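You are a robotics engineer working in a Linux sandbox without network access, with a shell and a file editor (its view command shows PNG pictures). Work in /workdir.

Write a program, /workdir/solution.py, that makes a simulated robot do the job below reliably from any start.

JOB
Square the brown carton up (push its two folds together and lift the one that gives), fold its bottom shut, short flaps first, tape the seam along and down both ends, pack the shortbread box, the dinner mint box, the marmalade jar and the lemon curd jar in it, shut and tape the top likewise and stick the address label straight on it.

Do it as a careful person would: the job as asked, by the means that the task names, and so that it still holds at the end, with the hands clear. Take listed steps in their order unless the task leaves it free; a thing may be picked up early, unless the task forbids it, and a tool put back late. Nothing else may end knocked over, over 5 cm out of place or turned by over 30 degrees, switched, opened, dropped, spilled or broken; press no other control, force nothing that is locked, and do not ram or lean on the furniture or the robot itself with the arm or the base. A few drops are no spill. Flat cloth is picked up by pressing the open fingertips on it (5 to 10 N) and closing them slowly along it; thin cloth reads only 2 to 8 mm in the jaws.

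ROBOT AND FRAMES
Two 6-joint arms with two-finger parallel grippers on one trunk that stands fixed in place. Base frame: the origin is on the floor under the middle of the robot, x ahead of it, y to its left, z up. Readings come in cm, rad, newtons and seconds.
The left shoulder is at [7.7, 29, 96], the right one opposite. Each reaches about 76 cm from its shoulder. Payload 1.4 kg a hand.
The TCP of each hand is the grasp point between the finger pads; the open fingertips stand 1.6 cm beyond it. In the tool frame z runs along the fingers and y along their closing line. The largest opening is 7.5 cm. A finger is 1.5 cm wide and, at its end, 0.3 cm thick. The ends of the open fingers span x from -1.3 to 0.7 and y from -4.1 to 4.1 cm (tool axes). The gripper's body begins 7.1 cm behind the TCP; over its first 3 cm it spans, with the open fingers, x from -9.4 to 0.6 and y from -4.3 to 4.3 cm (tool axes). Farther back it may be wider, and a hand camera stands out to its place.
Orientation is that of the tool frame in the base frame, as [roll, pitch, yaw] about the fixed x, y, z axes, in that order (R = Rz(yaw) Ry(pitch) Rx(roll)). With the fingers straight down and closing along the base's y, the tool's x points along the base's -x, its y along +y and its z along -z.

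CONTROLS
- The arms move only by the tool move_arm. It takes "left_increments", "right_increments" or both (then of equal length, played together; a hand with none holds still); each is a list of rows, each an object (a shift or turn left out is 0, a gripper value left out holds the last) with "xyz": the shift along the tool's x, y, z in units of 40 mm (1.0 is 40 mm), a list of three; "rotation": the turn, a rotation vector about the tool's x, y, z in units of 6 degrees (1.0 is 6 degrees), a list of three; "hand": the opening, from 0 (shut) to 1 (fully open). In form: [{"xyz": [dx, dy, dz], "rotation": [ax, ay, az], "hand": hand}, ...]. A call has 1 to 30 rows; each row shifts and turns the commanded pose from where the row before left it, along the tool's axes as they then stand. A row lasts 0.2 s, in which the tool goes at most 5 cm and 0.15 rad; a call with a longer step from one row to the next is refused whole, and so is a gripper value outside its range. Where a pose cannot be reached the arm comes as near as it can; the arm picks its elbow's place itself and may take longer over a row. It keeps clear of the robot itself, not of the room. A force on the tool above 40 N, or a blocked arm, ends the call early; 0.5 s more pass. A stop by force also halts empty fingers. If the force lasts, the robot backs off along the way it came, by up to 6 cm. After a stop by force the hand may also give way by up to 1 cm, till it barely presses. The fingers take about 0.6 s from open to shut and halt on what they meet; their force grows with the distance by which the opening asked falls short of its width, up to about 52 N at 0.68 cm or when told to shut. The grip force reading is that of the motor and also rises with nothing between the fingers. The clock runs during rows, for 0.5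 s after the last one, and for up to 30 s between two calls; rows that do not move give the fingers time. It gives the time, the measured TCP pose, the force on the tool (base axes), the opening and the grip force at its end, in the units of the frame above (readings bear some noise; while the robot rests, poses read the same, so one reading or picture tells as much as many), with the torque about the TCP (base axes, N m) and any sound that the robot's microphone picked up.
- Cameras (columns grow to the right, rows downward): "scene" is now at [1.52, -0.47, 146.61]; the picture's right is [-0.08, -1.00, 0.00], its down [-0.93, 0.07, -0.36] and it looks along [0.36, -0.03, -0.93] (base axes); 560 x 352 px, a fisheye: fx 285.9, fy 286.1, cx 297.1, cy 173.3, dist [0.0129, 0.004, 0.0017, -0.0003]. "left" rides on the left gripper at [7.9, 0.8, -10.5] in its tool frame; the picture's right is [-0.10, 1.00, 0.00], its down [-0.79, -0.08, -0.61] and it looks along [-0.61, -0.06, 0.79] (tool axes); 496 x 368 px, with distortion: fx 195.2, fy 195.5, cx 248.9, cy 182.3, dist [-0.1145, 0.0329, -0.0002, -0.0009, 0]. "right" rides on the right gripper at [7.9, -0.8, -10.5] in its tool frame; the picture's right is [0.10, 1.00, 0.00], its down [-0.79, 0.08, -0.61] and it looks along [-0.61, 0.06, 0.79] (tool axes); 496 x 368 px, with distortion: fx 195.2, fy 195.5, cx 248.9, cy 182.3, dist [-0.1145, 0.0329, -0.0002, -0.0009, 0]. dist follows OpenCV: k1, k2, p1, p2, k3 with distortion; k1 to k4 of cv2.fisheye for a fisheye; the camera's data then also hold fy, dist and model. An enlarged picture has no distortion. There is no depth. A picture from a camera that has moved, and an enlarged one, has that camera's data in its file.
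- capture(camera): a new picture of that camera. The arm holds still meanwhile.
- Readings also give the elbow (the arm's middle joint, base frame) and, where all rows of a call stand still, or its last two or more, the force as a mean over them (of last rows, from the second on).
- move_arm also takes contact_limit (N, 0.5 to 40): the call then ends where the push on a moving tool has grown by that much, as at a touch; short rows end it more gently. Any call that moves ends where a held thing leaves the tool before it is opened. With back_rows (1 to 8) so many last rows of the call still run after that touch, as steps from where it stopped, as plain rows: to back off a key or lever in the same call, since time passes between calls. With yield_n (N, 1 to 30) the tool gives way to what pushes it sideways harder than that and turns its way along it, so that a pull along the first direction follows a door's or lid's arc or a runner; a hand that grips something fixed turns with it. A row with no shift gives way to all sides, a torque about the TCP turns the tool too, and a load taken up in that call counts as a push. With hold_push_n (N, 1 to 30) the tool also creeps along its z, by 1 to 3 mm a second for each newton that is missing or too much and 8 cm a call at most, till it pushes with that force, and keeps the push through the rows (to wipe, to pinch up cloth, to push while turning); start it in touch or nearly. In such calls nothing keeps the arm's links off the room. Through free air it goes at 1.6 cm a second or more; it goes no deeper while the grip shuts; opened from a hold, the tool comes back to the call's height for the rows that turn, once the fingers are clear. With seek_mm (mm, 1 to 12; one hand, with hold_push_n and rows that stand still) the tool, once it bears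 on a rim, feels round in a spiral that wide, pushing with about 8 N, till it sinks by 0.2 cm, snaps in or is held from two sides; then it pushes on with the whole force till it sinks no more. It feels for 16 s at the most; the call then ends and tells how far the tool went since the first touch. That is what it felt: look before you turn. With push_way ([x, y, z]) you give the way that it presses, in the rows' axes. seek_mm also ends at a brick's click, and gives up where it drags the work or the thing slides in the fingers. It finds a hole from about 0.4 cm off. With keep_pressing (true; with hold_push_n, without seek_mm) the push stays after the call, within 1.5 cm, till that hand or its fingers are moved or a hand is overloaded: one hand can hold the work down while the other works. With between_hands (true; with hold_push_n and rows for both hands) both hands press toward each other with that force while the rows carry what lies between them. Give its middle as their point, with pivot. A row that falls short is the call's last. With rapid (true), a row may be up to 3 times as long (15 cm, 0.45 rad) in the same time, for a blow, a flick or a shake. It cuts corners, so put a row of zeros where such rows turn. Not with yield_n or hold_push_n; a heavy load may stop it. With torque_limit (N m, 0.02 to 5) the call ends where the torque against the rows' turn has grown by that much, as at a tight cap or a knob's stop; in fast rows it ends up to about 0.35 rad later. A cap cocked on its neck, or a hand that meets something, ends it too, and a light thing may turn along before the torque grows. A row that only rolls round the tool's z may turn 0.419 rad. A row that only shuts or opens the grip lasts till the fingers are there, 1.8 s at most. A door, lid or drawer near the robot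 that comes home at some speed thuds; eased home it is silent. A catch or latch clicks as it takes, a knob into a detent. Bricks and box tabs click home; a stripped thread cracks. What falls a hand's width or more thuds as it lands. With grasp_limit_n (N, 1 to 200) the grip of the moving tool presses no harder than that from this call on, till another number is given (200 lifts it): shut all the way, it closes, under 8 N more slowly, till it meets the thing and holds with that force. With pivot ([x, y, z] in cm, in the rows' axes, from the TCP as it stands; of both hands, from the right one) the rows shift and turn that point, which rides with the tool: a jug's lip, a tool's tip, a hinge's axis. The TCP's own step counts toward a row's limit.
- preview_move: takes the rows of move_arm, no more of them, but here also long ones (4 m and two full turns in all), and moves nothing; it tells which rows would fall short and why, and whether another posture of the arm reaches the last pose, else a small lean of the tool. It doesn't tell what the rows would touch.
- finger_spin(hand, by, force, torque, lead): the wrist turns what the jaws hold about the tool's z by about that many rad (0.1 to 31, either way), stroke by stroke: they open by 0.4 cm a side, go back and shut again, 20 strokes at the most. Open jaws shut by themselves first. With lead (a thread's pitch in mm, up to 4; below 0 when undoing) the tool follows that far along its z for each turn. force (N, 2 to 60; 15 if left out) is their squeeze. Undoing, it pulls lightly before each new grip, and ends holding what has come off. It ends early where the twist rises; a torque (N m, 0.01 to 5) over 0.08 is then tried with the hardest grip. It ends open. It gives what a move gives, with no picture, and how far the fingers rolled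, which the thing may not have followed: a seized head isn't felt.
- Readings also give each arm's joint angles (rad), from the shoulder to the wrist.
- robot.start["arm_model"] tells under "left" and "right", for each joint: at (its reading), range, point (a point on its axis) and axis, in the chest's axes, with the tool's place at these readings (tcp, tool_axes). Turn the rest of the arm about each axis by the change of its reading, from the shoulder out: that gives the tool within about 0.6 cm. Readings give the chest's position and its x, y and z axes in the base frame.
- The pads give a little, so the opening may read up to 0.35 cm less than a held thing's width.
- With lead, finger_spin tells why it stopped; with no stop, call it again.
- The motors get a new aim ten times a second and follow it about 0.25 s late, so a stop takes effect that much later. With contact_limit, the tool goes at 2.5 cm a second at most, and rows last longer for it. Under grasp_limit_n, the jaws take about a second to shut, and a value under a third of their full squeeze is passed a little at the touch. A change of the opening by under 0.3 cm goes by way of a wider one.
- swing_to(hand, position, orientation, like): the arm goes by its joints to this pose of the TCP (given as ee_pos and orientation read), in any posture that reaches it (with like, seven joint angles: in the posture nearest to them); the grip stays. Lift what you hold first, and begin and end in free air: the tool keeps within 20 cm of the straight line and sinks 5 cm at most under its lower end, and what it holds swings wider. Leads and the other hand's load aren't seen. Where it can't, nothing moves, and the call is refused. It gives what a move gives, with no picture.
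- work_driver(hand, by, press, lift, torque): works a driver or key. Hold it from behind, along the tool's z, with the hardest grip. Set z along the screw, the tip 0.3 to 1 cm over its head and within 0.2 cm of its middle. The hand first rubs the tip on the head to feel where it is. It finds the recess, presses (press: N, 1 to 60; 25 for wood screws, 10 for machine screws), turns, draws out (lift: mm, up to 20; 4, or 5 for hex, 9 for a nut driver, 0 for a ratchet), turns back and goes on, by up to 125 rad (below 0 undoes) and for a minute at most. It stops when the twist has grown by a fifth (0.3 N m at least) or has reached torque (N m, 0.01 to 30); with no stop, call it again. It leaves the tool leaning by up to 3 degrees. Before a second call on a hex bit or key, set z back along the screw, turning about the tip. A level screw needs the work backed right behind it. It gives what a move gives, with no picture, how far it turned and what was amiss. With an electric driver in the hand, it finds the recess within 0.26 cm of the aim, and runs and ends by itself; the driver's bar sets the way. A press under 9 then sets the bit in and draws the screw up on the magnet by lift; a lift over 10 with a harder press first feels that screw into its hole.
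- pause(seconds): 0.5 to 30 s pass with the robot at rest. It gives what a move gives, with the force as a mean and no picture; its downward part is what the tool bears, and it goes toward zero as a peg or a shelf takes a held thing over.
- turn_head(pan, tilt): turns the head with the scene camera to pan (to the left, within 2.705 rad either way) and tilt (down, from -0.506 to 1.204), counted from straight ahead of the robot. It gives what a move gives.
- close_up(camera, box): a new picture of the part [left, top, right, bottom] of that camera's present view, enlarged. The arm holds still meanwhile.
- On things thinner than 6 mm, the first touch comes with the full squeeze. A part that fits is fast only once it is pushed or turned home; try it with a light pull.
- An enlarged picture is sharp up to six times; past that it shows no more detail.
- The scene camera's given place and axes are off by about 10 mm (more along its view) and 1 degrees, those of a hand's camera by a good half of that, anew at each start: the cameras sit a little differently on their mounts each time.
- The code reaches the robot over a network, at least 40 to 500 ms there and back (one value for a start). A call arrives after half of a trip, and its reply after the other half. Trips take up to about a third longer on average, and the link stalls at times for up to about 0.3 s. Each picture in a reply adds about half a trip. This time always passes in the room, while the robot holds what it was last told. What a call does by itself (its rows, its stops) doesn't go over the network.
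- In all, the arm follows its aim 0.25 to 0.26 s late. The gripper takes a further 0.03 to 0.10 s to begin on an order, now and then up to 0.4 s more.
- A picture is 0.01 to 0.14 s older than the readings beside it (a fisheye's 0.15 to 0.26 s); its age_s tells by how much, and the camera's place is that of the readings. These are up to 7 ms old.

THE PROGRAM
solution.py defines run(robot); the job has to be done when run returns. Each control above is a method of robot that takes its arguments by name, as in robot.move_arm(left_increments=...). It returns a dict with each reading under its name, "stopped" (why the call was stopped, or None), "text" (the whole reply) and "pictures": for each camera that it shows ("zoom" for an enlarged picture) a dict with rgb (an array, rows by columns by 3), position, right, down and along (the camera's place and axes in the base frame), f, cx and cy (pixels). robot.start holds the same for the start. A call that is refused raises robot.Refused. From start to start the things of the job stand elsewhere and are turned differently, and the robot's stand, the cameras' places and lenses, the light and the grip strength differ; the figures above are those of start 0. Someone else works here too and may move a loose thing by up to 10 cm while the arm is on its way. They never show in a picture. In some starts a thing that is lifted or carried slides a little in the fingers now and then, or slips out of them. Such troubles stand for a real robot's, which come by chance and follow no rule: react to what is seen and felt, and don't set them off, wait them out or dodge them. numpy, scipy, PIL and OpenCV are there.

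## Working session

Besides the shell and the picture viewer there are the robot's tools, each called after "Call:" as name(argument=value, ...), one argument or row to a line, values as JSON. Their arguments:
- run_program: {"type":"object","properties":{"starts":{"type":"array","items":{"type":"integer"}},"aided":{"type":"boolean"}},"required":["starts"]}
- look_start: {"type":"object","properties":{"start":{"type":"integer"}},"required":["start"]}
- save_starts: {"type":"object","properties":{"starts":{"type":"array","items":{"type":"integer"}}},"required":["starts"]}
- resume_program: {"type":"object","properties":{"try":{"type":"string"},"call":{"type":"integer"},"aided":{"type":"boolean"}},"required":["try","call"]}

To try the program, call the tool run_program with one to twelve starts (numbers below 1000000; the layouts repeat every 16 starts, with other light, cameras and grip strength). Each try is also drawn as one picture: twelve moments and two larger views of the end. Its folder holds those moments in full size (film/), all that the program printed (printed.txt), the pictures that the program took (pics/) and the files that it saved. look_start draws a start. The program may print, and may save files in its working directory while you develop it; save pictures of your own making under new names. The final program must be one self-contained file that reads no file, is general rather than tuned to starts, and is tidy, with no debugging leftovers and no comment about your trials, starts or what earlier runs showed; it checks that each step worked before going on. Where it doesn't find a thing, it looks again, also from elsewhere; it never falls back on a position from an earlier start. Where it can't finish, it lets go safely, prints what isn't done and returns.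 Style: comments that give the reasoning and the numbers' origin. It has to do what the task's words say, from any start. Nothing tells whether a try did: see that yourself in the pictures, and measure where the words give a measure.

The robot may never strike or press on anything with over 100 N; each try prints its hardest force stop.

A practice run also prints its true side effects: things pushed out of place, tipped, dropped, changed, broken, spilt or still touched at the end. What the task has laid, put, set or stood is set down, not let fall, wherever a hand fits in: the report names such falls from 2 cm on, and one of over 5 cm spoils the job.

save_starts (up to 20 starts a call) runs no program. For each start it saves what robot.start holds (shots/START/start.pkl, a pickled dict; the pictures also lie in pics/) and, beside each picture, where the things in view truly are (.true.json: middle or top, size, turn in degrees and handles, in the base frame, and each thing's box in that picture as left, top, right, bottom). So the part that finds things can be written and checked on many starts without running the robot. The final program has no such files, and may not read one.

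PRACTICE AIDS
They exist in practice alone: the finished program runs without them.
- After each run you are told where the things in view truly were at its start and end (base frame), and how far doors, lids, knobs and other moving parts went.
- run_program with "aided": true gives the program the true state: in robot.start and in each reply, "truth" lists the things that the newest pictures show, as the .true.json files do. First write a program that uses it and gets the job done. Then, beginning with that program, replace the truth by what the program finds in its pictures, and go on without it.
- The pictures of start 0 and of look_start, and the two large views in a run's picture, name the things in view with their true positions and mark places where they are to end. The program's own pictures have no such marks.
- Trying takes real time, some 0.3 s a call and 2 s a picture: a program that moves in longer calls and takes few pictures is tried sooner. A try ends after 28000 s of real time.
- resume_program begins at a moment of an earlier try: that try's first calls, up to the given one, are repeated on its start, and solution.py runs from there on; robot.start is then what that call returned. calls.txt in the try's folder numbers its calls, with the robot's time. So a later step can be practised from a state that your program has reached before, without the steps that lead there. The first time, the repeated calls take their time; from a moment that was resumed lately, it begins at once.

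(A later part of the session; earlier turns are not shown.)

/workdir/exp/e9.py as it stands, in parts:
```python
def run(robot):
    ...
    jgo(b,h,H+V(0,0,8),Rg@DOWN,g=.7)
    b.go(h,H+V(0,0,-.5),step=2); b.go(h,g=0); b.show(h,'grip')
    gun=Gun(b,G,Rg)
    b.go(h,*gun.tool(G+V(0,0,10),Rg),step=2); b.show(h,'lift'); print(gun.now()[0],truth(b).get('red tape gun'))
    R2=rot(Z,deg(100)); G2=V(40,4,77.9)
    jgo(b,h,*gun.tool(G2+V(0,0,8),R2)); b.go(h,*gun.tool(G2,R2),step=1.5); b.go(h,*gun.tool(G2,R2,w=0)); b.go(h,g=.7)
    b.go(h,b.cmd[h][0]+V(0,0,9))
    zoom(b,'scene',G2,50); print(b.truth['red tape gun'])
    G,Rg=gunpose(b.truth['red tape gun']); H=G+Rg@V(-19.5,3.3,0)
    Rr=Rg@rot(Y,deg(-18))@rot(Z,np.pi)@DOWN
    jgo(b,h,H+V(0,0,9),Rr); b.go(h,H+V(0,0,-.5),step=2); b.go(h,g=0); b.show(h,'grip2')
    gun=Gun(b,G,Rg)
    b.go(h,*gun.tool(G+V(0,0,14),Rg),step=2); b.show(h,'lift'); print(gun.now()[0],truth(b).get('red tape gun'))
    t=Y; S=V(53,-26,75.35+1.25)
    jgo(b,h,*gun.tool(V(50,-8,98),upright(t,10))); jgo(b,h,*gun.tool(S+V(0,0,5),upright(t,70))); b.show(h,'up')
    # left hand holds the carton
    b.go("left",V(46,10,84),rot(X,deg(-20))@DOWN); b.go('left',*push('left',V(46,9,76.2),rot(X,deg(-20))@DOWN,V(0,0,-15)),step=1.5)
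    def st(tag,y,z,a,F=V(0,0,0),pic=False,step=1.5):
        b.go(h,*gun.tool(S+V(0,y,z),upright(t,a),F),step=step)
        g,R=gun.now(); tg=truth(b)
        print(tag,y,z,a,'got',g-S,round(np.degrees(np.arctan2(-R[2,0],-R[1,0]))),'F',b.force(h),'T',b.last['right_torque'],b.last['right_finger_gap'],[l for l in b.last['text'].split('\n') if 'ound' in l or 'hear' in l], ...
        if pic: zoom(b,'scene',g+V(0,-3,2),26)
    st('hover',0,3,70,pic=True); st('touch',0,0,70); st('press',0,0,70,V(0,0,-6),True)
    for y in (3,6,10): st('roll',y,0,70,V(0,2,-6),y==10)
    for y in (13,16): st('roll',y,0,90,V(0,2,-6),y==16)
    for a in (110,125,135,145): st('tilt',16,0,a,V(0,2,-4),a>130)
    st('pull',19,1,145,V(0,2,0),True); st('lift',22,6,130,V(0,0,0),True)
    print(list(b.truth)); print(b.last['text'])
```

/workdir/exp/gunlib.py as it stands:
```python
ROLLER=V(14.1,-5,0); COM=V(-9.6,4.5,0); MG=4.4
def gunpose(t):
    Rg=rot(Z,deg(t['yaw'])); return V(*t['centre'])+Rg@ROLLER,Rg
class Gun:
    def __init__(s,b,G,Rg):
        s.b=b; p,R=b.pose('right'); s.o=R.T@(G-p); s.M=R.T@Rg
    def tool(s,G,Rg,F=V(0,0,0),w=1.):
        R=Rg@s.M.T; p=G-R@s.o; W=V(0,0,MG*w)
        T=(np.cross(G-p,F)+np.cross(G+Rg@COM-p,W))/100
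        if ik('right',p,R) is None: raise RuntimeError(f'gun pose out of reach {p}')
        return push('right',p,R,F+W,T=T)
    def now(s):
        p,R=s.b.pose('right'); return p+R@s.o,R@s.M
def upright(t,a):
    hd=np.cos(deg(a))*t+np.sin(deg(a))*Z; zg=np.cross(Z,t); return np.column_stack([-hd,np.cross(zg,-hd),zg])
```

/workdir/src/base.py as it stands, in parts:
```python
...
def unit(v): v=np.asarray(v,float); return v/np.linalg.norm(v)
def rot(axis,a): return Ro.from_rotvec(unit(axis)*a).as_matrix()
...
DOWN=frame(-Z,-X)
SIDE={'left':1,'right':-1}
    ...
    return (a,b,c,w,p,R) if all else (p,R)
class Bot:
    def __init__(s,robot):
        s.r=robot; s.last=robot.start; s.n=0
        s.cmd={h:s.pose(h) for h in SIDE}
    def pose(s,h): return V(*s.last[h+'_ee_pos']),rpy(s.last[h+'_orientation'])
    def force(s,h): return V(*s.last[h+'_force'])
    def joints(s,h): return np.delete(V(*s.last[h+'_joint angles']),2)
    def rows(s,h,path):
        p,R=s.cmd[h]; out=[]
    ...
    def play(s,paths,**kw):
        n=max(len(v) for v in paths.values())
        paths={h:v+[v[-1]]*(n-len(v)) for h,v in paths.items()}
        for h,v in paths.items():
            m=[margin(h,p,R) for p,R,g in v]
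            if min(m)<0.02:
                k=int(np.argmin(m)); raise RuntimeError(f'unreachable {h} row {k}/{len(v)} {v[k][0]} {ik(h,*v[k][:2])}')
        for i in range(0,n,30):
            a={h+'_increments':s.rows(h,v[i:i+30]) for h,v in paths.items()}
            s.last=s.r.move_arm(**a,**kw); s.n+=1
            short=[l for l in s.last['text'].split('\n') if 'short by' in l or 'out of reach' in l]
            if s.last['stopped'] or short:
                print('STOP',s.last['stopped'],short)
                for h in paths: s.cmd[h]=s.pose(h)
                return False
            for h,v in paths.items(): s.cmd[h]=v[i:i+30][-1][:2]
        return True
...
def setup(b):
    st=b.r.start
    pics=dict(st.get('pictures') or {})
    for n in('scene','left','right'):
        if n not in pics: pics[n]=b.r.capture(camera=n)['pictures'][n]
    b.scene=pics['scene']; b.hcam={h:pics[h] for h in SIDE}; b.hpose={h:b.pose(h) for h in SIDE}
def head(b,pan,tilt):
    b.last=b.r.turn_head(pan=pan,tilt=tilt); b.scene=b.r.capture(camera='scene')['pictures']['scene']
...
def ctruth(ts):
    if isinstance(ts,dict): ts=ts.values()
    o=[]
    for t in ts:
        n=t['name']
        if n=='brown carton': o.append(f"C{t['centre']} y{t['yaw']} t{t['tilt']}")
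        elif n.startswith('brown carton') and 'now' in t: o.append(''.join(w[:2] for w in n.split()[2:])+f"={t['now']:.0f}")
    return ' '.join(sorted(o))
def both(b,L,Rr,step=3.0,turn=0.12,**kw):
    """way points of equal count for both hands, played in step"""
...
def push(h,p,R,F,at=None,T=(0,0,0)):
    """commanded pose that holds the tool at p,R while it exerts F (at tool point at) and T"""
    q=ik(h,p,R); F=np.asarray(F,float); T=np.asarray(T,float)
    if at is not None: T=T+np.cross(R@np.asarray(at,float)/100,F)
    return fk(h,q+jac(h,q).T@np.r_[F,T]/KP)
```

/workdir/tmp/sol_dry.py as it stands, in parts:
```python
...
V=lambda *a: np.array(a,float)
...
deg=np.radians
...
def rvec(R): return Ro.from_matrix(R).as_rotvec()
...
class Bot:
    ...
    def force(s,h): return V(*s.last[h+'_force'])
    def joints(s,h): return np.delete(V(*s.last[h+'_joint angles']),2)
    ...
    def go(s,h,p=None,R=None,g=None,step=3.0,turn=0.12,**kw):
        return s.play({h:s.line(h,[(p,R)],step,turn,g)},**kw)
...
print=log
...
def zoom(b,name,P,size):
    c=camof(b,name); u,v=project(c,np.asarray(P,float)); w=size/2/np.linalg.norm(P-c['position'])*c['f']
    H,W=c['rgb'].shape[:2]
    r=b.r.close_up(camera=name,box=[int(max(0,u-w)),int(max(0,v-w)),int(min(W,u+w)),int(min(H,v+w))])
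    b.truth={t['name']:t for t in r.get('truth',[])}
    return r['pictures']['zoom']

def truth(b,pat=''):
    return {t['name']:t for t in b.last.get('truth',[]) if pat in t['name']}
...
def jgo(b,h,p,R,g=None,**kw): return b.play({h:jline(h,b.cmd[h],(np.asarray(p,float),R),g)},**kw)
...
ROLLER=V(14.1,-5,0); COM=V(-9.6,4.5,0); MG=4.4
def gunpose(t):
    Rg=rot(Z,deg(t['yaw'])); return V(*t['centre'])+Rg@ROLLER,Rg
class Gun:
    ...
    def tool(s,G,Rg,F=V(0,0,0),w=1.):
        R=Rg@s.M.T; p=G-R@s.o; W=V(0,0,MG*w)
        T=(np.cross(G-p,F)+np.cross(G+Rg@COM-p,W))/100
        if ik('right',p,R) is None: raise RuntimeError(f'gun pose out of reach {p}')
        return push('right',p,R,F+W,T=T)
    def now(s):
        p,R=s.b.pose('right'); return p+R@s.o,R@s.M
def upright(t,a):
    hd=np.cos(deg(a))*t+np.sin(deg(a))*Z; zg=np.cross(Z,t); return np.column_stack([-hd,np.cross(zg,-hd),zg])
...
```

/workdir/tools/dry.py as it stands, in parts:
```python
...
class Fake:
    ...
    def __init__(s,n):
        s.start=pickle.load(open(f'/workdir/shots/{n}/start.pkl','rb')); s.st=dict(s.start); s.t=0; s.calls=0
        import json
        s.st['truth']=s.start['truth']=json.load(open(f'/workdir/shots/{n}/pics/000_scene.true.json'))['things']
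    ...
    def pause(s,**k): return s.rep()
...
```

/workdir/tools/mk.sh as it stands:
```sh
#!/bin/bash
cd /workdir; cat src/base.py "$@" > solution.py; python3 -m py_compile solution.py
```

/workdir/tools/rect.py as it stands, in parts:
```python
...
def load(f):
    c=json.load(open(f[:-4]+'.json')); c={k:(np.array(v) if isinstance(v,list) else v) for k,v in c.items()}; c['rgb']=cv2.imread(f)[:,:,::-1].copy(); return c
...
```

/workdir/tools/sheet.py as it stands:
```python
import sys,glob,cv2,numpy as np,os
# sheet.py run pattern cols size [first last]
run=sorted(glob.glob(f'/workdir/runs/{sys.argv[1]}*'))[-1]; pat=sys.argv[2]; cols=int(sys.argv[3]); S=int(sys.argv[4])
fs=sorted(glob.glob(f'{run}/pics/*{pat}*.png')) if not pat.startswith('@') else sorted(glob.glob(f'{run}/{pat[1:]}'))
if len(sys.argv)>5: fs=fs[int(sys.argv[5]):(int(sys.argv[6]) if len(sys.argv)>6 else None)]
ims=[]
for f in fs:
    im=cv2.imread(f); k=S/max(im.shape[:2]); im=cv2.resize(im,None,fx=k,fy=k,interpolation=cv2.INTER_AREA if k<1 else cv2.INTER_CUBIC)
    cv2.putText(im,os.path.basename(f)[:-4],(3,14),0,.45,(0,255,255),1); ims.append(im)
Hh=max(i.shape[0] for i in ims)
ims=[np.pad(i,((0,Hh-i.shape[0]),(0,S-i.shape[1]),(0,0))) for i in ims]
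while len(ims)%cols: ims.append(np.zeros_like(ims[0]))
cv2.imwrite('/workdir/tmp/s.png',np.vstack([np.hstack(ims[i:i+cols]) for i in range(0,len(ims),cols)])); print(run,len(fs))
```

View /workdir/tmp/s.png

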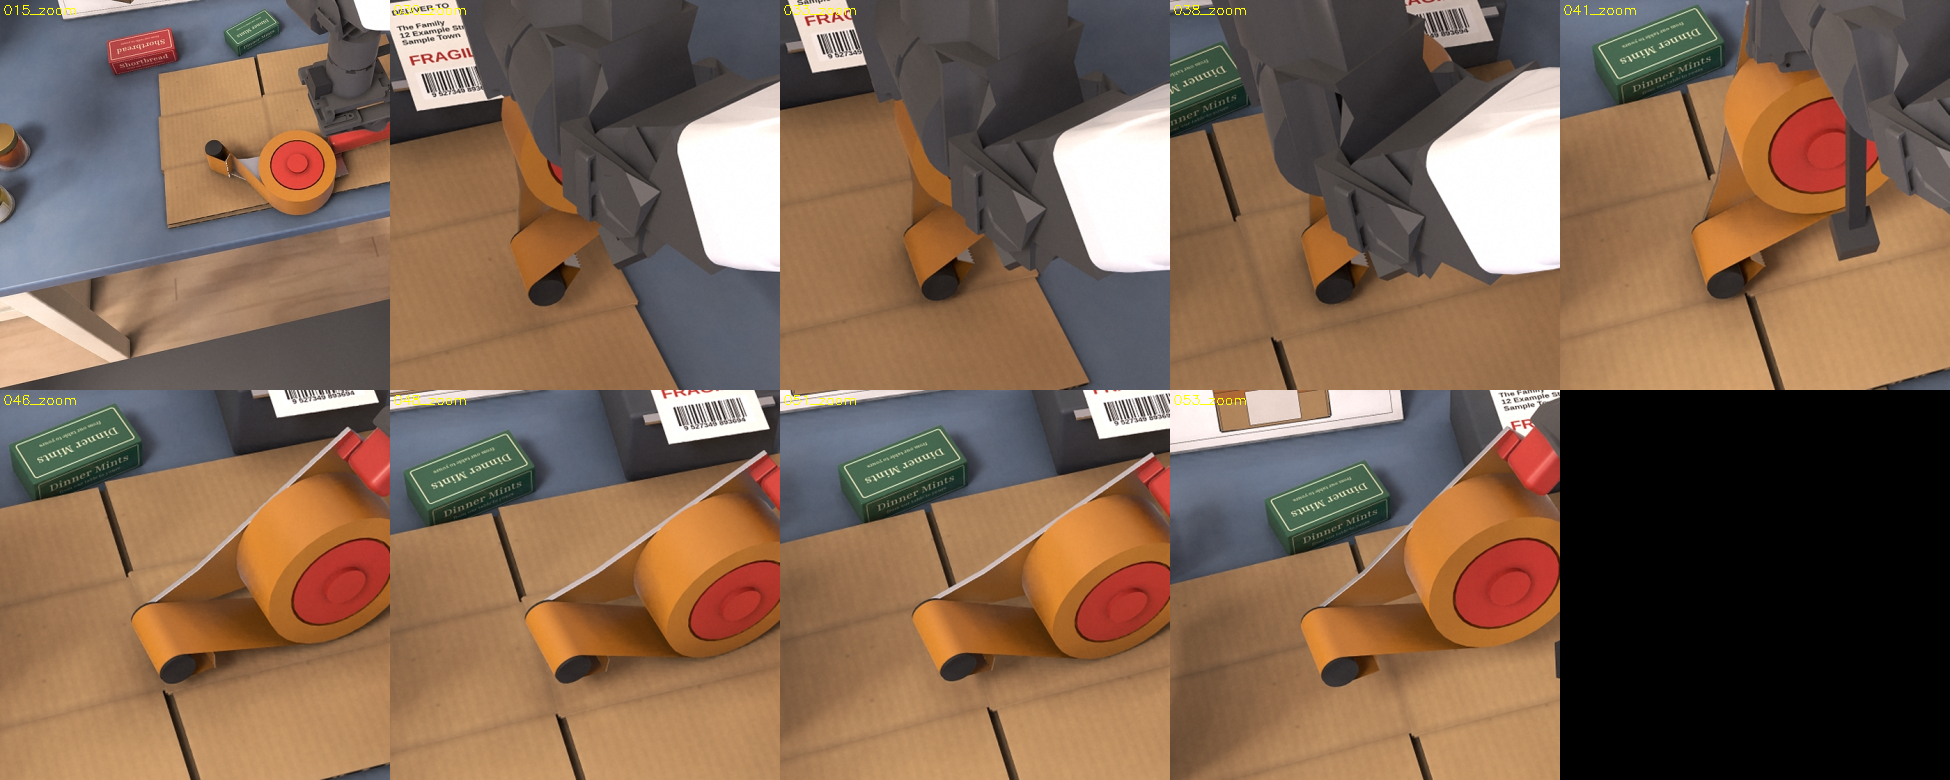

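```bash
cd /workdir; cat >> exp/gunlib.py <<'EOF'
from scipy.optimize import least_squares
def truegun(t,R0):
    c=V(*t['centre']); hd=V(*t['handles'][0])-c
    def f(v):
        R=Ro.from_rotvec(v).as_matrix()@R0; e=V(np.cos(deg(t['yaw'])),np.sin(deg(t['yaw'])),0)
        hz=np.abs(R[2])@V(30.7,12.5,5.8)
        return np.r_[(R@V(-9.34,-1.7,0)-hd)/.05,(np.degrees(np.arccos(R[2,2]))-t['tilt'])/.3,np.cross(e,R[:,0])[2]/(.005*np.hypot(*R[:2,0])+1e-3),(hz-np.diff(t['foot_top_z']))/.1,v*.1]
    R=Ro.from_rotvec(least_squares(f,np.zeros(3)).x).as_matrix()@R0
    return c+R@ROLLER,R
def recal(gun,b,tag=''):
    g,R=gun.now(); G,Rg=truegun(truth(b)['red tape gun'],R)
    print('   true-est',tag,G-g,np.degrees(rvec(Rg@R.T)),'q',b.joints('right'))
    gun.__init__(b,G,Rg)
EOF
python3 - <<'EOF'
s=open('/workdir/exp/e9.py').read()
i=s.index("    def st(")
s=s[:i]+'''    def st(tag,y,z,a,F=V(0,0,0),pic=False,step=1.5):
        b.go(h,*gun.tool(S+V(0,y,z),upright(t,a),F),step=step); recal(gun,b)
        g,R=gun.now()
        print(tag,y,z,a,'got',g-S,np.degrees(rvec(R@upright(t,a).T)),'F',b.force(h),'T',b.last['right_torque'],b.last['right_finger_gap'],[l for l in b.last['text'].split('\\n') if 'ound' in l or 'hear' in l],[k for k in truth(b) if 'tape' in k])
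        if pic: zoom(b,'scene',g+V(0,-3,2),30)
    zoom(b,'scene',S,50); recal(gun,b)
    st('hover',0,3,50);st('hover',0,2,50); st('touch',0,0,50); st('press',0,0,50,V(0,0,-10),True)
    for y in (3,6,10): st('roll',y,0,50,V(0,2,-10),y==10)
    st('up',10,3,80,pic=True);st('up',10,2,100); st('touch',10,0,100); st('press',10,0,100,V(0,0,-15))
    for y in (13,16,20,26): st('roll',y,0,100,V(0,2,-15),y in(16,26))
    for a in (110,125,135): st('tilt',26,0,a,V(0,2,-4),a>130)
    st('lift',27,6,130,V(0,0,0),True)
'''
s=s.replace("S=V(53,-26","S=V(48,-26").replace('V(46,10,84)','V(55,10,84)').replace('V(46,9,76.2)','V(55,9,76.2)')
s=s.replace("    jgo(b,h,*gun.tool(V(50,-8,98),upright(t,10))); ","    recal(gun,b,'lying'); jgo(b,h,*gun.tool(V(50,-8,98),upright(t,10))); zoom(b,'scene',V(50,-8,98),50); recal(gun,b,'a10'); ")
open('/workdir/exp/e10.py','w').write(s)
EOF
tools/mk.sh exp/gunlib.py exp/e10.py; sed "s/G,Rg=gunpose(b.truth\['red tape gun'\])/G,Rg=G2,R2/; s/^def recal(gun,b,tag=''):/def recal(gun,b,tag=''):\n    return/" solution.py > tmp/sol_dry.py; cp solution.py tmp/keep.py; cp tmp/sol_dry.py solution.py; python3 tools/dry.py 0; cp tmp/keep.py solution.py
```

```text
Traceback (most recent call last):
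  File "/workdir/tools/dry.py", line 29, in <module>
    f=Fake(int(sys.argv[1])); S.run(f); print('dry ok',round(f.t),'s',f.calls,'calls')
                              ~~~~~^^^
  File "/workdir/solution.py", line 224, in run
    b.go("left",V(55,10,84),rot(X,deg(-20))@DOWN); b.go('left',*push('left',V(55,9,76.2),rot(X,deg(-20))@DOWN,V(0,0,-15)),step=1.5)
    ~~~~^^^^^^^^^^^^^^^^^^^^^^^^^^^^^^^^^^^^^^^^^
  File "/workdir/solution.py", line 86, in go
    return s.play({h:s.line(h,[(p,R)],step,turn,g)},**kw)
           ~~~~~~^^^^^^^^^^^^^^^^^^^^^^^^^^^^^^^^^^^^^^^^
  File "/workdir/solution.py", line 65, in play
    k=int(np.argmin(m)); raise RuntimeError(f'unreachable {h} row {k}/{len(v)} {v[k][0]} {ik(h,*v[k][:2])}')
                         ^^^^^^^^^^^^^^^^^^^^^^^^^^^^^^^^^^^^^^^^^^^^^^^^^^^^^^^^^^^^^^^^^^^^^^^^^^^^^^^^^^^
RuntimeError: unreachable left row 11/13 [53.23 11.92 85.23] None
```

```bash
cd /workdir; sed -i 's/V(55,10,84)/V(49,10,84)/; s/V(55,9,76.2)/V(49,9,76.2)/' exp/e10.py; cat > tmp/d.sh <<'EOF'
sed "s/G,Rg=gunpose(b.truth\['red tape gun'\])/G,Rg=G2,R2/; s/^def recal(gun,b,tag=''):/def recal(gun,b,tag=''):\n    return/" solution.py > tmp/sol_dry.py; cp solution.py tmp/keep.py; cp tmp/sol_dry.py solution.py; python3 tools/dry.py 0 2>&1 | tail -3; cp tmp/keep.py solution.py
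EOF
tools/mk.sh exp/gunlib.py exp/e10.py; bash tmp/d.sh
```

```text
dry ok 79 s 39 calls
```

Call:
run_program(
  starts=[0],
  aided=true,
)

```text
start 0: the program crashed; ended at 74 s after 46 calls; force stops 1, the hardest at 40 N; side effects: gift tape gun is still touched; picture: runs/014_start0/film.png
truly, at the start (base frame, cm): shortbread box middle [65.5, 14.0, 75.8], turned 95.0 degrees; brown carton inside top [43.0, 0.0, 82.8], turned -90.0 degrees; dinner mint box middle [66.2, -5.2, 75.5], turned 116.0 degrees; marmalade jar middle [49.9, 34.3, 77.0], turned 111.0 degrees; lemon curd jar middle [41.6, 35.6, 77.0], turned -94.0 degrees; address label middle [68.5, -23.5, 81.5], turned -90.0 degrees; brown carton left bottom flap middle [38.5, 3.5, 74.9], turned to 0.0 degrees (shut 90.0, open 0.0); brown carton front bottom flap middle [38.1, 0.0, 74.2], turned to 0.0 degrees (shut 90.0, open 0.0); brown carton left wall middle [47.5, 3.5, 74.9], turned to 2.0 degrees (shut 90.0, open 0.0); red tape gun middle [51.4, -41.6, 76.9], turned 10.0 degrees; brown carton right bottom flap middle [38.5, -20.5, 74.5], turned to -0.0 degrees (shut 90.0, open 0.0); brown carton left top flap middle [56.5, 3.5, 74.9], turned to 0.0 degrees (shut 90.0, open 0.0); brown carton back bottom flap middle [38.1, -17.0, 75.2], turned to 0.0 degrees (shut 90.0, open 0.0); brown carton back wall middle [47.5, -17.0, 75.2], turned to 178.0 degrees (shut 90.0, open 0.0); microwave timer dial middle [58.0, 46.6, 100.7], turned to 0.0 degrees (shut 0.0, open 300.0); microwave power dial middle [58.0, 46.6, 110.4], turned to 180.0 degrees (shut 0.0, open 180.0)
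truly, at the end (base frame, cm): brown carton middle [50.5, -3.2, 74.2], turned -86.0 degrees; shortbread box middle [65.5, 14.0, 75.8], turned 95.0 degrees; brown carton inside top [46.0, -3.5, 82.8], turned -86.0 degrees; dinner mint box middle [67.5, -5.5, 75.5], turned 107.0 degrees; marmalade jar middle [49.9, 34.3, 77.0], turned 111.0 degrees; lemon curd jar middle [41.6, 35.6, 77.0], turned -94.0 degrees; address label middle [68.5, -23.5, 81.5], turned -90.0 degrees; red tape gun middle [47.4, -11.4, 85.0], turned 96.0 degrees; brown carton left wall middle [50.2, 0.3, 74.9], turned to 2.0 degrees (shut 90.0, open 0.0); brown carton left bottom flap middle [41.2, -0.3, 74.8], turned to 0.2 degrees (shut 90.0, open 0.0); brown carton left top flap middle [59.2, 0.9, 74.9], turned to 0.0 degrees (shut 90.0, open 0.0); brown carton front bottom flap middle [41.1, -3.9, 74.2], turned to 0.1 degrees (shut 90.0, open 0.0); brown carton back wall middle [51.7, -20.2, 75.2], turned to 178.0 degrees (shut 90.0, open 0.0); brown carton back bottom flap middle [42.3, -20.8, 75.1], turned to 0.3 degrees (shut 90.0, open 0.0); brown carton front top flap middle [59.8, -2.5, 74.2], turned to 0.0 degrees (shut 90.0, open 0.0); brown carton back top flap middle [61.0, -19.5, 75.2], turned to 0.0 degrees (shut 90.0, open 0.0)
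truly, parts that move: brown carton left bottom flap turns from 90 (shut) to 0 (open) degrees: 0 at the start, 0 to 0.3 on the way, 0.2 at the end; brown carton front bottom flap turns from 90 (shut) to 0 (open) degrees: 0 at the start, 0 to 0.1 on the way, 0.1 at the end; brown carton left wall turns from 90 (shut) to 0 (open) degrees: 2 at the start, 2 to 2 on the way, 2 at the end; brown carton right bottom flap turns from 90 (shut) to 0 (open) degrees: -0 at the start, -0.1 to 0.1 on the way, 0.1 at the end; brown carton left top flap turns from 90 (shut) to 0 (open) degrees: 0 at the start, 0 to 0 on the way, 0 at the end; brown carton back bottom flap turns from 90 (shut) to 0 (open) degrees: 0 at the start, 0 to 0.5 on the way, 0.3 at the end; brown carton back wall turns from 90 (shut) to 0 (open) degrees: 178 at the start, 178 to 178 on the way, 178 at the end; microwave timer dial turns from 0 (shut) to 300 (open) degrees: 0 at the start, 0 to 0 on the way, 0 at the end
Traceback (most recent call last):
  File "solution.py", line 234, in run
    for a in (110,125,135): st('tilt',26,0,a,V(0,2,-4),a>130)
                            ~~^^^^^^^^^^^^^^^^^^^^^^^^^^^^^^^
  File "solution.py", line 225, in st
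    b.go(h,*gun.tool(S+V(0,y,z),upright(t,a),F),step=step); recal(gun,b)
    ~~~~^^^^^^^^^^^^^^^^^^^^^^^^^^^^^^^^^^^^^^^^^^^^^^^^^^
  File "solution.py", line 86, in go
    return s.play({h:s.line(h,[(p,R)],step,turn,g)},**kw)
           ~~~~~~^^^^^^^^^^^^^^^^^^^^^^^^^^^^^^^^^^^^^^^^
  File "solution.py", line 65, in play
    k=int(np.argmin(m)); raise RuntimeError(f'unreachable {h} row {k}/{len(v)} {v[k][0]} {ik(h,*v[k][:2])}')
                         ^^^^^^^^^^^^^^^^^^^^^^^^^^^^^^^^^^^^^^^^^^^^^^^^^^^^^^^^^^^^^^^^^^^^^^^^^^^^^^^^^^^
RuntimeError: unreachable right row 2/3 [ 48.09 -15.11  88.62] [ 0.4   0.59  2.63 -1.61  1.91  0.74]
```

```bash
cd /workdir; cat runs/014*/log.txt | cut -c1-220 | tail -n +6; python3 tools/sheet.py 014 zoom 5 390 1
```

```text
lift right t 28.6 p [ 40.69 -16.    91.92] err [ 0.01 -1.17 -1.86] rerr [-4.9   0.99  0.12] F [ 4.   0.2 -4. ] T [-0.41, -0.12, -0.03] gap 2.18 52.3 q [0.13 0.38 1.71 1.05 1.25 1.59]
[41.84  3.7  92.16] {'name': 'red tape gun', 'centre': [39.1, -10.8, 92.0], 'size': [30.7, 12.5, 5.8], 'yaw': 92.0, 'tilt': 1, 'foot_top_z': [88.9, 95.2], 'handles': [[41.2, -20.1, 92.0]]}
   true-est lying [ 1.7  -0.21 -0.35] [-0.59  0.98 -3.9 ] q [0.13 0.38 1.71 1.05 1.25 1.59]
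   true-est a10 [-3.95 -0.33 -0.01] [ -2.03   1.94 -12.69] q [ 1.03  1.09  0.71  0.02  2.92 -1.24]
up right t 40.2 p [ 47.68 -23.25 101.88] err [-0.57 -0.12 -3.88] rerr [-1.22  7.26 -0.11] F [ 5.2  2.6 -3.3] T [0.05, 0.09, -0.06] gap 2.18 51.9 q [ 0.34 -0.13  2.52 -0.73  1.94 -0.36]
STOP stopped in row 8 (left hand): the force on the tool passed its limit at 40 N (the readings are from after the stop); the commanded pose is now the measured one []
   true-est  [-0.99 -0.38  0.19] [1.25 1.17 0.04] q [ 0.34 -0.11  2.54 -0.64  1.94 -0.33]
   true-est  [ 0.23 -0.24  0.  ] [-0.37  0.29  0.82] q [ 0.62  0.25  2.5  -0.95  2.24 -0.65]
hover 0 3 50 got [-3.41 -1.08 -0.15] [-1.78  6.99  0.93] F [-3.7 -4.8 -0.2] T [0.3, -0.02, 0.0] 2.18 [] ['red tape gun']
   true-est  [ 0.18 -0.01  0.08] [-0.25 -0.51 -0.01] q [ 0.63  0.28  2.5  -1.01  2.26 -0.66]
hover 0 2 50 got [-2.93 -0.78 -0.23] [-1.43  5.06 -0.04] F [-1.6 -2.9 -2.8] T [0.22, -0.06, 0.09] 2.18 [] ['red tape gun']
   true-est  [-0.03 -0.19  0.09] [-0.37 -0.36 -0.64] q [ 0.64  0.33  2.51 -1.14  2.28 -0.69]
touch 0 0 50 got [-1.99 -0.99 -0.32] [-1.91  1.97 -1.15] F [-1.1 -0.3  3.8] T [-0.22, 0.08, 0.0] 2.18 [] ['red tape gun']
   true-est  [ 0.11 -0.2   0.41] [-0.77 -0.45 -0.16] q [ 0.63  0.34  2.51 -1.13  2.26 -0.68]
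press 0 0 50 got [-1.97 -0.86 -0.4 ] [-2.19  2.07 -0.66] F [-0.1  1.1 11.4] T [-1.23, -0.07, -0.03] 2.2 [] ['red tape gun']
   true-est  [ 0.07 -0.98  0.45] [-2.44  0.46  0.59] q [ 0.71  0.38  2.44 -1.08  2.33 -0.66]
roll 3 0 50 got [-2.19  1.2  -0.3 ] [-4.85  3.08  0.53] F [-0.3 -2.3 12.6] T [-1.76, -0.06, 0.1] 2.24 [] ['red tape gun']
   true-est  [-0.18 -0.36  0.23] [-1.05  1.05  0.74] q [ 0.78  0.41  2.34 -1.01  2.42 -0.61]
roll 6 0 50 got [-2.65  4.39 -0.08] [-4.05  3.99  0.14] F [-0.7 -4.4 12.7] T [-1.83, -0.1, 0.09] 2.29 [] ['red tape gun']
   true-est  [ 0.01 -0.32  0.13] [-1.02  0.27 -0.21] q [ 0.85  0.5   2.21 -0.94  2.51 -0.59]
roll 10 0 50 got [-2.79  7.63  0.  ] [-5.61  4.06 -1.18] F [-1.2 -5.1 13.9] T [-1.94, -0.11, 0.15] 2.33 [] ['red tape gun']
   true-est  [-0.58  2.32  0.32] [5.45 0.59 0.69] q [ 0.56  0.06  2.48 -0.76  2.15 -0.03]
up 10 3 80 got [-3.51 12.    0.17] [4.47 6.13 0.88] F [ 2.1  1.6 -5.7] T [0.1, -0.12, -0.06] 2.18 [] ['red tape gun']
   true-est  [ 0.07 -0.03  0.12] [ 0.13  0.65 -2.57] q [ 0.27  0.01  2.64 -0.93  1.87  0.18]
up 10 2 100 got [-2.27 10.04  0.04] [ 0.22  4.9  -2.62] F [ 0.1  0.6 -1.7] T [0.05, 0.0, -0.06] 2.18 [] ['red tape gun']
   true-est  [-0.1   0.11  0.13] [ 0.52 -0.65  2.39] q [ 0.25  0.1   2.68 -1.13  1.8   0.17]
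touch 10 0 100 got [-0.9  10.75 -0.03] [ 2.17 -0.01  2.26] F [-1.   1.   0.5] T [0.24, 0.04, 0.01] 2.18 [] ['red tape gun']
STOP stopped in row 11 (right hand): the arm was blocked; the commanded pose is now the measured one []
   true-est  [-0.06 -0.08  0.09] [ 0.16  0.55 -0.62] q [ 0.28  0.1   2.7  -1.13  1.87  0.21]
press 10 0 100 got [-1.37 11.36 -0.07] [ 3.99  1.12 -0.57] F [-1.6 -0.3  0.1] T [0.36, -0.05, 0.09] 2.18 [] ['red tape gun']
STOP stopped in row 7 (right hand): the arm was blocked; the commanded pose is now the measured one []
   true-est  [ 0.18 -0.   -0.05] [-0.01  0.38 -1.98] q [ 0.38  0.14  2.62 -1.1   1.96  0.17]
roll 13 0 100 got [-0.46 13.8  -0.03] [ 1.44  1.07 -1.35] F [0.1 0.1 1.2] T [0.3, -0.02, 0.02] 2.18 [] ['red tape gun']
   true-est  [ 0.47 -0.11  0.59] [ 0.32 -1.45  1.46] q [ 0.46  0.18  2.58 -1.11  1.99  0.14]
roll 16 0 100 got [-0.28 16.   -0.06] [-0.3  -0.3   2.75] F [-1.8 -2.6 11.1] T [0.83, 0.28, 0.09] 2.18 [] ['red tape gun']
STOP stopped in row 3 (right hand): the arm was blocked; the commanded pose is now the measured one []
   true-est  [-0.56 -0.09 -0.76] [-0.81  1.14  0.29] q [ 0.59  0.25  2.49 -1.09  2.13  0.21]
roll 20 0 100 got [-0.51 21.45 -0.23] [2.17 0.3  1.81] F [ 0.4 -0.3  2. ] T [0.24, -0.12, -0.04] 2.18 [] ['red tape gun']
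STOP stopped in row 7 (right hand): the arm was blocked; the commanded pose is now the measured one []
   true-est  [ 0.11  0.07 -0.09] [ 0.02 -0.31  0.69] q [ 0.73  0.35  2.34 -1.02  2.29  0.2 ]
roll 26 0 100 got [-0.47 26.77 -0.4 ] [0.9  0.01 2.03] F [1.6 0.7 1.4] T [0.29, -0.12, -0.05] 2.18 [] ['red tape gun']
   true-est  [-0.12  0.1   0.07] [-0.15  1.07 -2.03] q [ 0.65  0.33  2.44 -1.1   2.17  0.36]
tilt 26 0 110 got [-1.   27.21 -0.44] [-0.03  1.9   0.71] F [0.5 1.6 1.4] T [0.2, -0.01, -0.06] 2.18 [] ['red tape gun']
   true-est  [-0.26 -0.15  0.26] [ 0.49 -0.55  1.66] q [ 0.47  0.43  2.6  -1.38  1.95  0.58]
tilt 26 0 125 got [-1.74 26.68 -0.35] [-0.37  0.99  4.67] F [ 2.2  2.1 -1.2] T [0.18, 0.05, -0.04] 2.18 [] ['red tape gun']
/workdir/runs/014_start0 7
```

View /workdir/tmp/s.png

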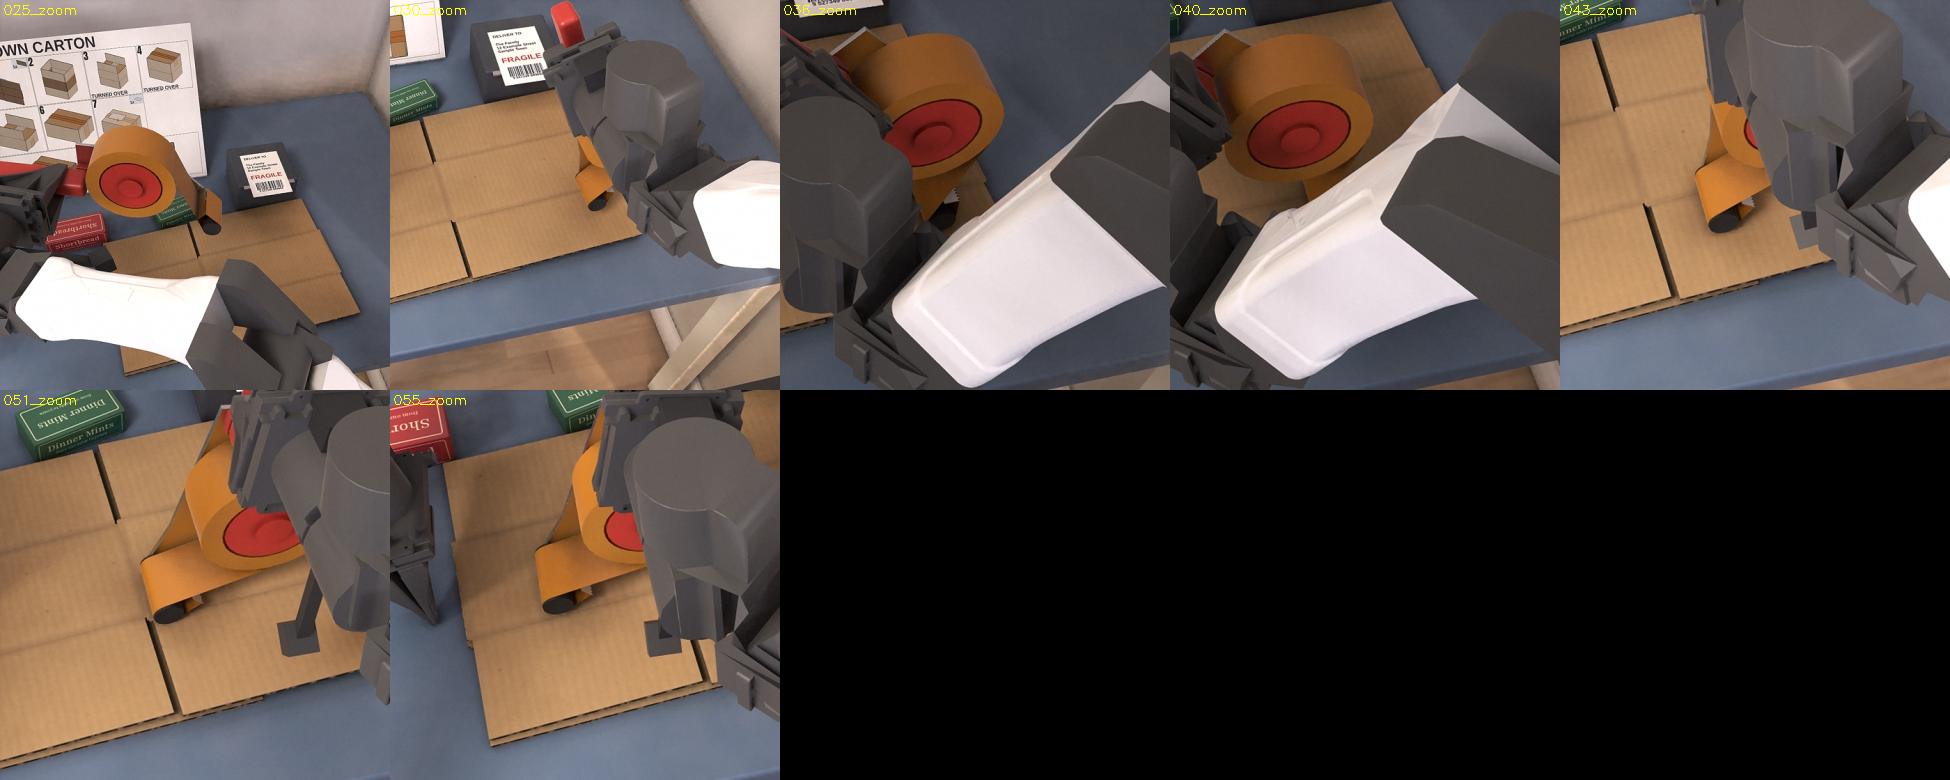

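```bash
cd /workdir; python3 - <<'EOF'
s=open('src/base.py').read()
s=s.replace("""        s.r=robot; s.last=robot.start; s.n=0
""","""        s.r=Count(robot); s.last=robot.start; s.n=0
""")
s=s.replace("class Bot:","""class Count:
    def __init__(s,r): s._r=r; s.calls=0; s.start=r.start; s.Refused=r.Refused
    def __getattr__(s,k):
        f=getattr(s._r,k)
        def g(**a): s.calls+=1; return f(**a)
        return g
def save(b,name,**v):
    d={k:x for k,x in b.__dict__.items() if k!='r'}
    pickle.dump((b.r.calls,d,v),open(f'ck_{name}.pkl','wb')); print('== ckpt',name,'call',b.r.calls)
def restore(robot,run,name):
    import glob
    n,d,v=pickle.load(open(glob.glob(f'/workdir/runs/{run}*/ck_{name}.pkl')[0],'rb'))
    b=Bot.__new__(Bot); b.__dict__.update(d); b.r=Count(robot); b.r.calls=n; return b,v
class Bot:""")
s=s.replace("for h in paths: s.cmd[h]=s.pose(h)\n                return False","for h in (SIDE if s.last['stopped'] else paths): s.cmd[h]=s.pose(h)\n                return False")
s=s.replace("""o.append(''.join(w[:2] for w in n.split()[2:])+f"={t['now']:.0f}")""","""o.append(''.join(w[0] if i else w[:2] for i,w in enumerate(n.split()[2:]))+f"={t['now']:.0f}")""")
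open('src/base.py','w').write(s)
EOF
cat > exp/sqlib.py <<'EOF'
TIP=V(0,0,1.5)
tip=lambda p,R,y=0: p-R@V(0,y,1.6)
def tz(b,h): return b.pose(h)[0]+b.pose(h)[1]@V(0,0,1.6)
def wall(b):
    t=truth(b); return [(k[13:],v['centre'],v.get('now'),v.get('tilt')) for k,v in t.items() if k.endswith(('left wall','carton'))]
EOF
cat > exp/e11.py <<'EOF'
def run(robot):
    b=Bot(robot); setup(b)
    head(b,0,1.0)
    O=V(46.5,0,74)
    RL=rot(X,deg(-10))@DOWN; RR=rot(X,deg(10))@DOWN
    jgo(b,'left',V(32,20,98),DOWN,g=0)
    both(b,[(tip(O+V(0,17.4,9),RL),RL,0),(tip(O+V(0,17.4,1),RL),RL,0)],[(tip(O+V(0,-30.4,9),RR),RR,0),(tip(O+V(0,-30.4,0),RR),RR,0),])
    b.go('right',tip(O+V(0,-26.2,0),RR),step=1)
    O[1]=truth(b)['brown carton left wall']['centre'][1]-3.5; print(O)
    RL=rot(X,deg(-28))@DOWN; RR=rot(X,deg(28))@DOWN
    both(b,[(tip(O+V(0,13.2,1),RL),RL,0),(tip(O+V(0,13.2,-.8),RL),RL,0)],[(tip(O+V(0,-30.2,1),RR),RR,0),(tip(O+V(0,-30.2,-.8),RR),RR,0),])
    z0=[tz(b,'left')[2]-74,tz(b,'right')[2]-74]; print('table',z0)
    def sq(F,th,back=0,zl=.3):
        RL=rot(X,deg(-28-max(0,th-80)*.9))@DOWN; RR=rot(X,deg(28))@DOWN
        r=17-np.clip((th-25)/35,0,1)*1.5
        pl=O+V(0,12.2,zl+z0[0]); pr=O+V(0,-12.2-r*np.cos(deg(th)),.3+r*np.sin(deg(th))+z0[1]); u=unit(pl-pr)
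        L=push('left',tip(pl+Y*back,RL),RL,-F*u,TIP); R=push('right',tip(pr-back*u,RR),RR,F*u,TIP)
        ok=both(b,[L],[R],step=3)
        print(F,th,'L',tz(b,'left')-V(0,0,74+z0[0]),'R',tz(b,'right')-V(0,0,74+z0[1]),wall(b))
    sq(0,2,.8); sq(0,2,-.5); sq(5,2); sq(26,2); sq(26,6); sq(20,13); sq(10,25)
    zoom(b,'scene',O+V(0,-4,8),60)
    sq(4,40)
    for th in (55,70,80,90): sq(2,th)
    save(b,'sq90',O=O,z0=z0)
    for th in (100,110,120,130): sq(2,th,zl=.8)
    zoom(b,'scene',O+V(0,-4,8),50)
    for th in (120,110,100,90,80,70,60,50,40): sq(0,th,zl=.8)
    b.last=b.r.pause(seconds=5); print(ctruth(truth(b)))
    zoom(b,'scene',O+V(0,-4,8),50)
EOF
tools/mk.sh exp/sqlib.py exp/e11.py; python3 tools/dry.py 0 2>&1 | tail -3
```

```text
dry ok 36 s 31 calls
```

Call:
run_program(
  starts=[0],
  aided=true,
)

```text
start 0: the program ran to its end; ended at 38 s after 35 calls; force stops 0; side effects: none; picture: runs/015_start0/film.png
truly, at the start (base frame, cm): shortbread box middle [65.5, 14.0, 75.8], turned 95.0 degrees; brown carton inside top [43.0, 0.0, 82.8], turned -90.0 degrees; dinner mint box middle [66.2, -5.2, 75.5], turned 116.0 degrees; marmalade jar middle [49.9, 34.3, 77.0], turned 111.0 degrees; lemon curd jar middle [41.6, 35.6, 77.0], turned -94.0 degrees; address label middle [68.5, -23.5, 81.5], turned -90.0 degrees; brown carton left bottom flap middle [38.5, 3.5, 74.9], turned to 0.0 degrees (shut 90.0, open 0.0); brown carton front bottom flap middle [38.1, 0.0, 74.2], turned to 0.0 degrees (shut 90.0, open 0.0); brown carton left wall middle [47.5, 3.5, 74.9], turned to 2.0 degrees (shut 90.0, open 0.0); red tape gun middle [51.4, -41.6, 76.9], turned 10.0 degrees; brown carton right bottom flap middle [38.5, -20.5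, 74.5], turned to -0.0 degrees (shut 90.0, open 0.0); brown carton left top flap middle [56.5, 3.5, 74.9], turned to 0.0 degrees (shut 90.0, open 0.0); brown carton back bottom flap middle [38.1, -17.0, 75.2], turned to 0.0 degrees (shut 90.0, open 0.0); brown carton back wall middle [47.5, -17.0, 75.2], turned to 178.0 degrees (shut 90.0, open 0.0); microwave timer dial middle [58.0, 46.6, 100.7], turned to 0.0 degrees (shut 0.0, open 300.0); microwave power dial middle [58.0, 46.6, 110.4], turned to 180.0 degrees (shut 0.0, open 180.0)
truly, at the end (base frame, cm): brown carton middle [48.0, 2.2, 74.2], turned -92.0 degrees; shortbread box middle [65.5, 14.0, 75.8], turned 95.0 degrees; dinner mint box middle [66.2, -5.2, 75.5], turned 116.0 degrees; marmalade jar middle [49.9, 34.3, 77.0], turned 111.0 degrees; lemon curd jar middle [41.6, 35.6, 77.0], turned -94.0 degrees; address label middle [68.5, -23.5, 81.5], turned -90.0 degrees; brown carton left wall middle [48.3, 10.5, 82.0], turned to 63.0 degrees (shut 90.0, open 0.0); brown carton left bottom flap middle [39.3, 10.8, 82.0], turned to 0.0 degrees (shut 90.0, open 0.0); brown carton right wall middle [47.4, -13.8, 81.9], turned to 63.0 degrees (shut 90.0, open 0.0); brown carton right bottom flap middle [38.4, -13.5, 81.8], turned to -0.0 degrees (shut 90.0, open 0.0); brown carton left top flap middle [57.2, 10.2, 82.0], turned to 0.0 degrees (shut 90.0, open 0.0); brown carton right top flap middle [56.4, -14.1, 81.8], turned to -0.0 degrees (shut 90.0, open 0.0); brown carton front bottom flap middle [38.6, 2.5, 74.2], turned to 0.0 degrees (shut 90.0, open 0.0); brown carton back wall middle [47.7, -5.5, 89.7], turned to 117.0 degrees (shut 90.0, open 0.0); brown carton front top flap middle [57.3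, 1.9, 74.2], turned to 0.1 degrees (shut 90.0, open 0.0); brown carton back bottom flap middle [38.3, -5.2, 89.7], turned to 0.0 degrees (shut 90.0, open 0.0)
truly, parts that move: brown carton left bottom flap turns from 90 (shut) to 0 (open) degrees: 0 at the start, 0 to 0 on the way, 0 at the end; brown carton front bottom flap turns from 90 (shut) to 0 (open) degrees: 0 at the start, 0 to 0 on the way, 0 at the end; brown carton left wall turns from 90 (shut) to 0 (open) degrees: 2 at the start, 2 to 129 on the way, 63 at the end; brown carton right bottom flap turns from 90 (shut) to 0 (open) degrees: -0 at the start, -0 to -0 on the way, -0 at the end; brown carton left top flap turns from 90 (shut) to 0 (open) degrees: 0 at the start, 0 to 0 on the way, 0 at the end; brown carton back bottom flap turns from 90 (shut) to 0 (open) degrees: 0 at the start, 0 to 0 on the way, 0 at the end; brown carton back wall turns from 90 (shut) to 0 (open) degrees: 178 at the start, 51.1 to 178 on the way, 117 at the end; microwave timer dial turns from 0 (shut) to 300 (open) degrees: 0 at the start, 0 to 0 on the way, 0 at the end
```

```bash
cd /workdir; cat runs/015*/log.txt | cut -c1-220; python3 tools/sheet.py 015 zoom 3 450
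```

```text
[46.5  2.6 74. ]
table [np.float64(0.3502420627584115), np.float64(-0.04268918949296108)]
0 2 L [46.46 15.65  0.24] R [ 46.23 -27.26   0.42] [('left wall', [48.0, 6.2, 74.9], 2.0, None)]
0 2 L [46.36 14.59  0.21] R [ 46.48 -26.17   0.69] [('left wall', [48.0, 6.3, 74.9], 2.0, None)]
5 2 L [46.25 14.41  0.25] R [ 46.35 -25.98   0.85] [('left wall', [48.0, 6.3, 74.9], 2.0, None)]
26 2 L [46.13 13.55  0.51] R [ 46.19 -25.2    1.21] [('left wall', [47.9, 6.3, 75.0], 3.2, None)]
26 6 L [46.08 13.59  0.58] R [ 46.15 -25.26   1.75] [('left wall', [47.9, 6.3, 75.4], 5.2, None)]
20 13 L [46.12 13.83  0.56] R [ 46.17 -25.19   3.77] [('left wall', [47.9, 6.4, 76.4], 12.1, None)]
10 25 L [46.57 14.07  0.55] R [ 46.41 -24.76   7.01] [('left wall', [48.3, 6.8, 77.8], 20.8, None)]
4 40 L [46.57 14.55  0.28] R [ 46.51 -22.7   10.21] [('', [48.2, 2.8, 74.2], None, 0), ('left wall', [48.3, 8.0, 79.5], 36.0, None)]
2 55 L [46.55 15.18  0.28] R [ 46.67 -19.64  12.86] [('', [48.1, 3.3, 74.2], None, 0), ('left wall', [48.3, 9.8, 80.9], 48.6, None)]
2 70 L [46.53 15.27  0.19] R [ 46.75 -16.14  15.15] [('', [48.1, 3.4, 74.2], None, 0), ('left wall', [48.3, 11.6, 82.0], 62.5, None)]
2 80 L [46.53 15.29  0.2 ] R [ 46.81 -12.97  16.48] [('', [48.1, 3.4, 74.2], None, 0), ('left wall', [48.4, 13.3, 82.7], 74.4, None)]
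2 90 L [46.47 15.42  0.26] R [46.91 -9.55 17.13] [('', [48.1, 3.4, 74.3], None, 0), ('left wall', [48.4, 15.0, 83.0], 86.7, None)]
== ckpt sq90 call 19
2 100 L [46.26 15.35  0.53] R [46.94 -6.21 17.09] [('', [48.0, 3.2, 74.4], None, 1), ('left wall', [48.3, 16.6, 83.2], 99.1, None)]
2 110 L [46.24 14.61  0.69] R [46.93 -3.25 16.23] [('', [48.0, 2.3, 74.5], None, 1), ('left wall', [48.5, 17.6, 82.8], 113.2, None)]
2 120 L [46.38 14.37  0.75] R [46.95 -0.85 14.73] [('', [48.0, 1.9, 74.4], None, 1), ('left wall', [48.7, 18.6, 81.9], 124.3, None)]
STOP stopped in row 2 (left hand): the arm was blocked (hand on something outside); the commanded pose is now the measured one []
2 130 L [46.48 14.61  0.58] R [46.67 -0.24 13.26] [('', [48.1, 2.0, 74.4], None, 1), ('left wall', [48.9, 19.3, 81.5], 129.0, None)]
0 120 L [46.2  14.59  0.55] R [46.56 -1.73 13.93] [('', [48.0, 2.1, 74.3], None, 1), ('left wall', [48.6, 18.7, 81.8], 122.7, None)]
0 110 L [46.27 14.87  0.48] R [46.41 -4.21 14.82] [('', [48.0, 2.3, 74.2], None, 0), ('left wall', [48.6, 17.6, 82.3], 111.7, None)]
0 100 L [46.42 14.81  0.75] R [46.54 -6.96 15.45] [('', [48.0, 2.2, 74.2], None, 0), ('left wall', [48.5, 16.1, 82.7], 101.6, None)]
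0 90 L [46.27 14.89  0.82] R [46.56 -9.79 15.73] [('', [48.0, 2.2, 74.2], None, 0), ('left wall', [48.4, 14.6, 82.9], 91.4, None)]
0 80 L [46.07 14.79  0.87] R [ 46.55 -12.55  15.5 ] [('', [48.0, 2.2, 74.2], None, 0), ('left wall', [48.3, 13.1, 82.8], 81.3, None)]
0 70 L [46.07 14.8   0.82] R [ 46.71 -15.2   14.9 ] [('', [48.0, 2.2, 74.2], None, 0), ('left wall', [48.3, 11.7, 82.5], 71.5, None)]
0 60 L [46.08 14.82  0.83] R [ 46.65 -17.35  13.98] [('', [48.0, 2.2, 74.2], None, 0), ('left wall', [48.3, 10.8, 82.2], 65.1, None)]
0 50 L [46.09 14.82  0.83] R [ 46.64 -19.83  13.05] [('', [48.0, 2.2, 74.2], None, 0), ('left wall', [48.3, 10.5, 82.0], 63.1, None)]
0 40 L [46.09 14.82  0.83] R [ 46.64 -22.2   11.15] [('', [48.0, 2.2, 74.2], None, 0), ('left wall', [48.3, 10.5, 82.0], 63.0, None)]
C[48.0, 2.2, 74.2] y-92.0 t0 babf=0 baw=117 frbf=0 lebf=0 letf=0 lew=63 ribf=-0 ritf=-0 riw=63
/workdir/runs/015_start0 3
```

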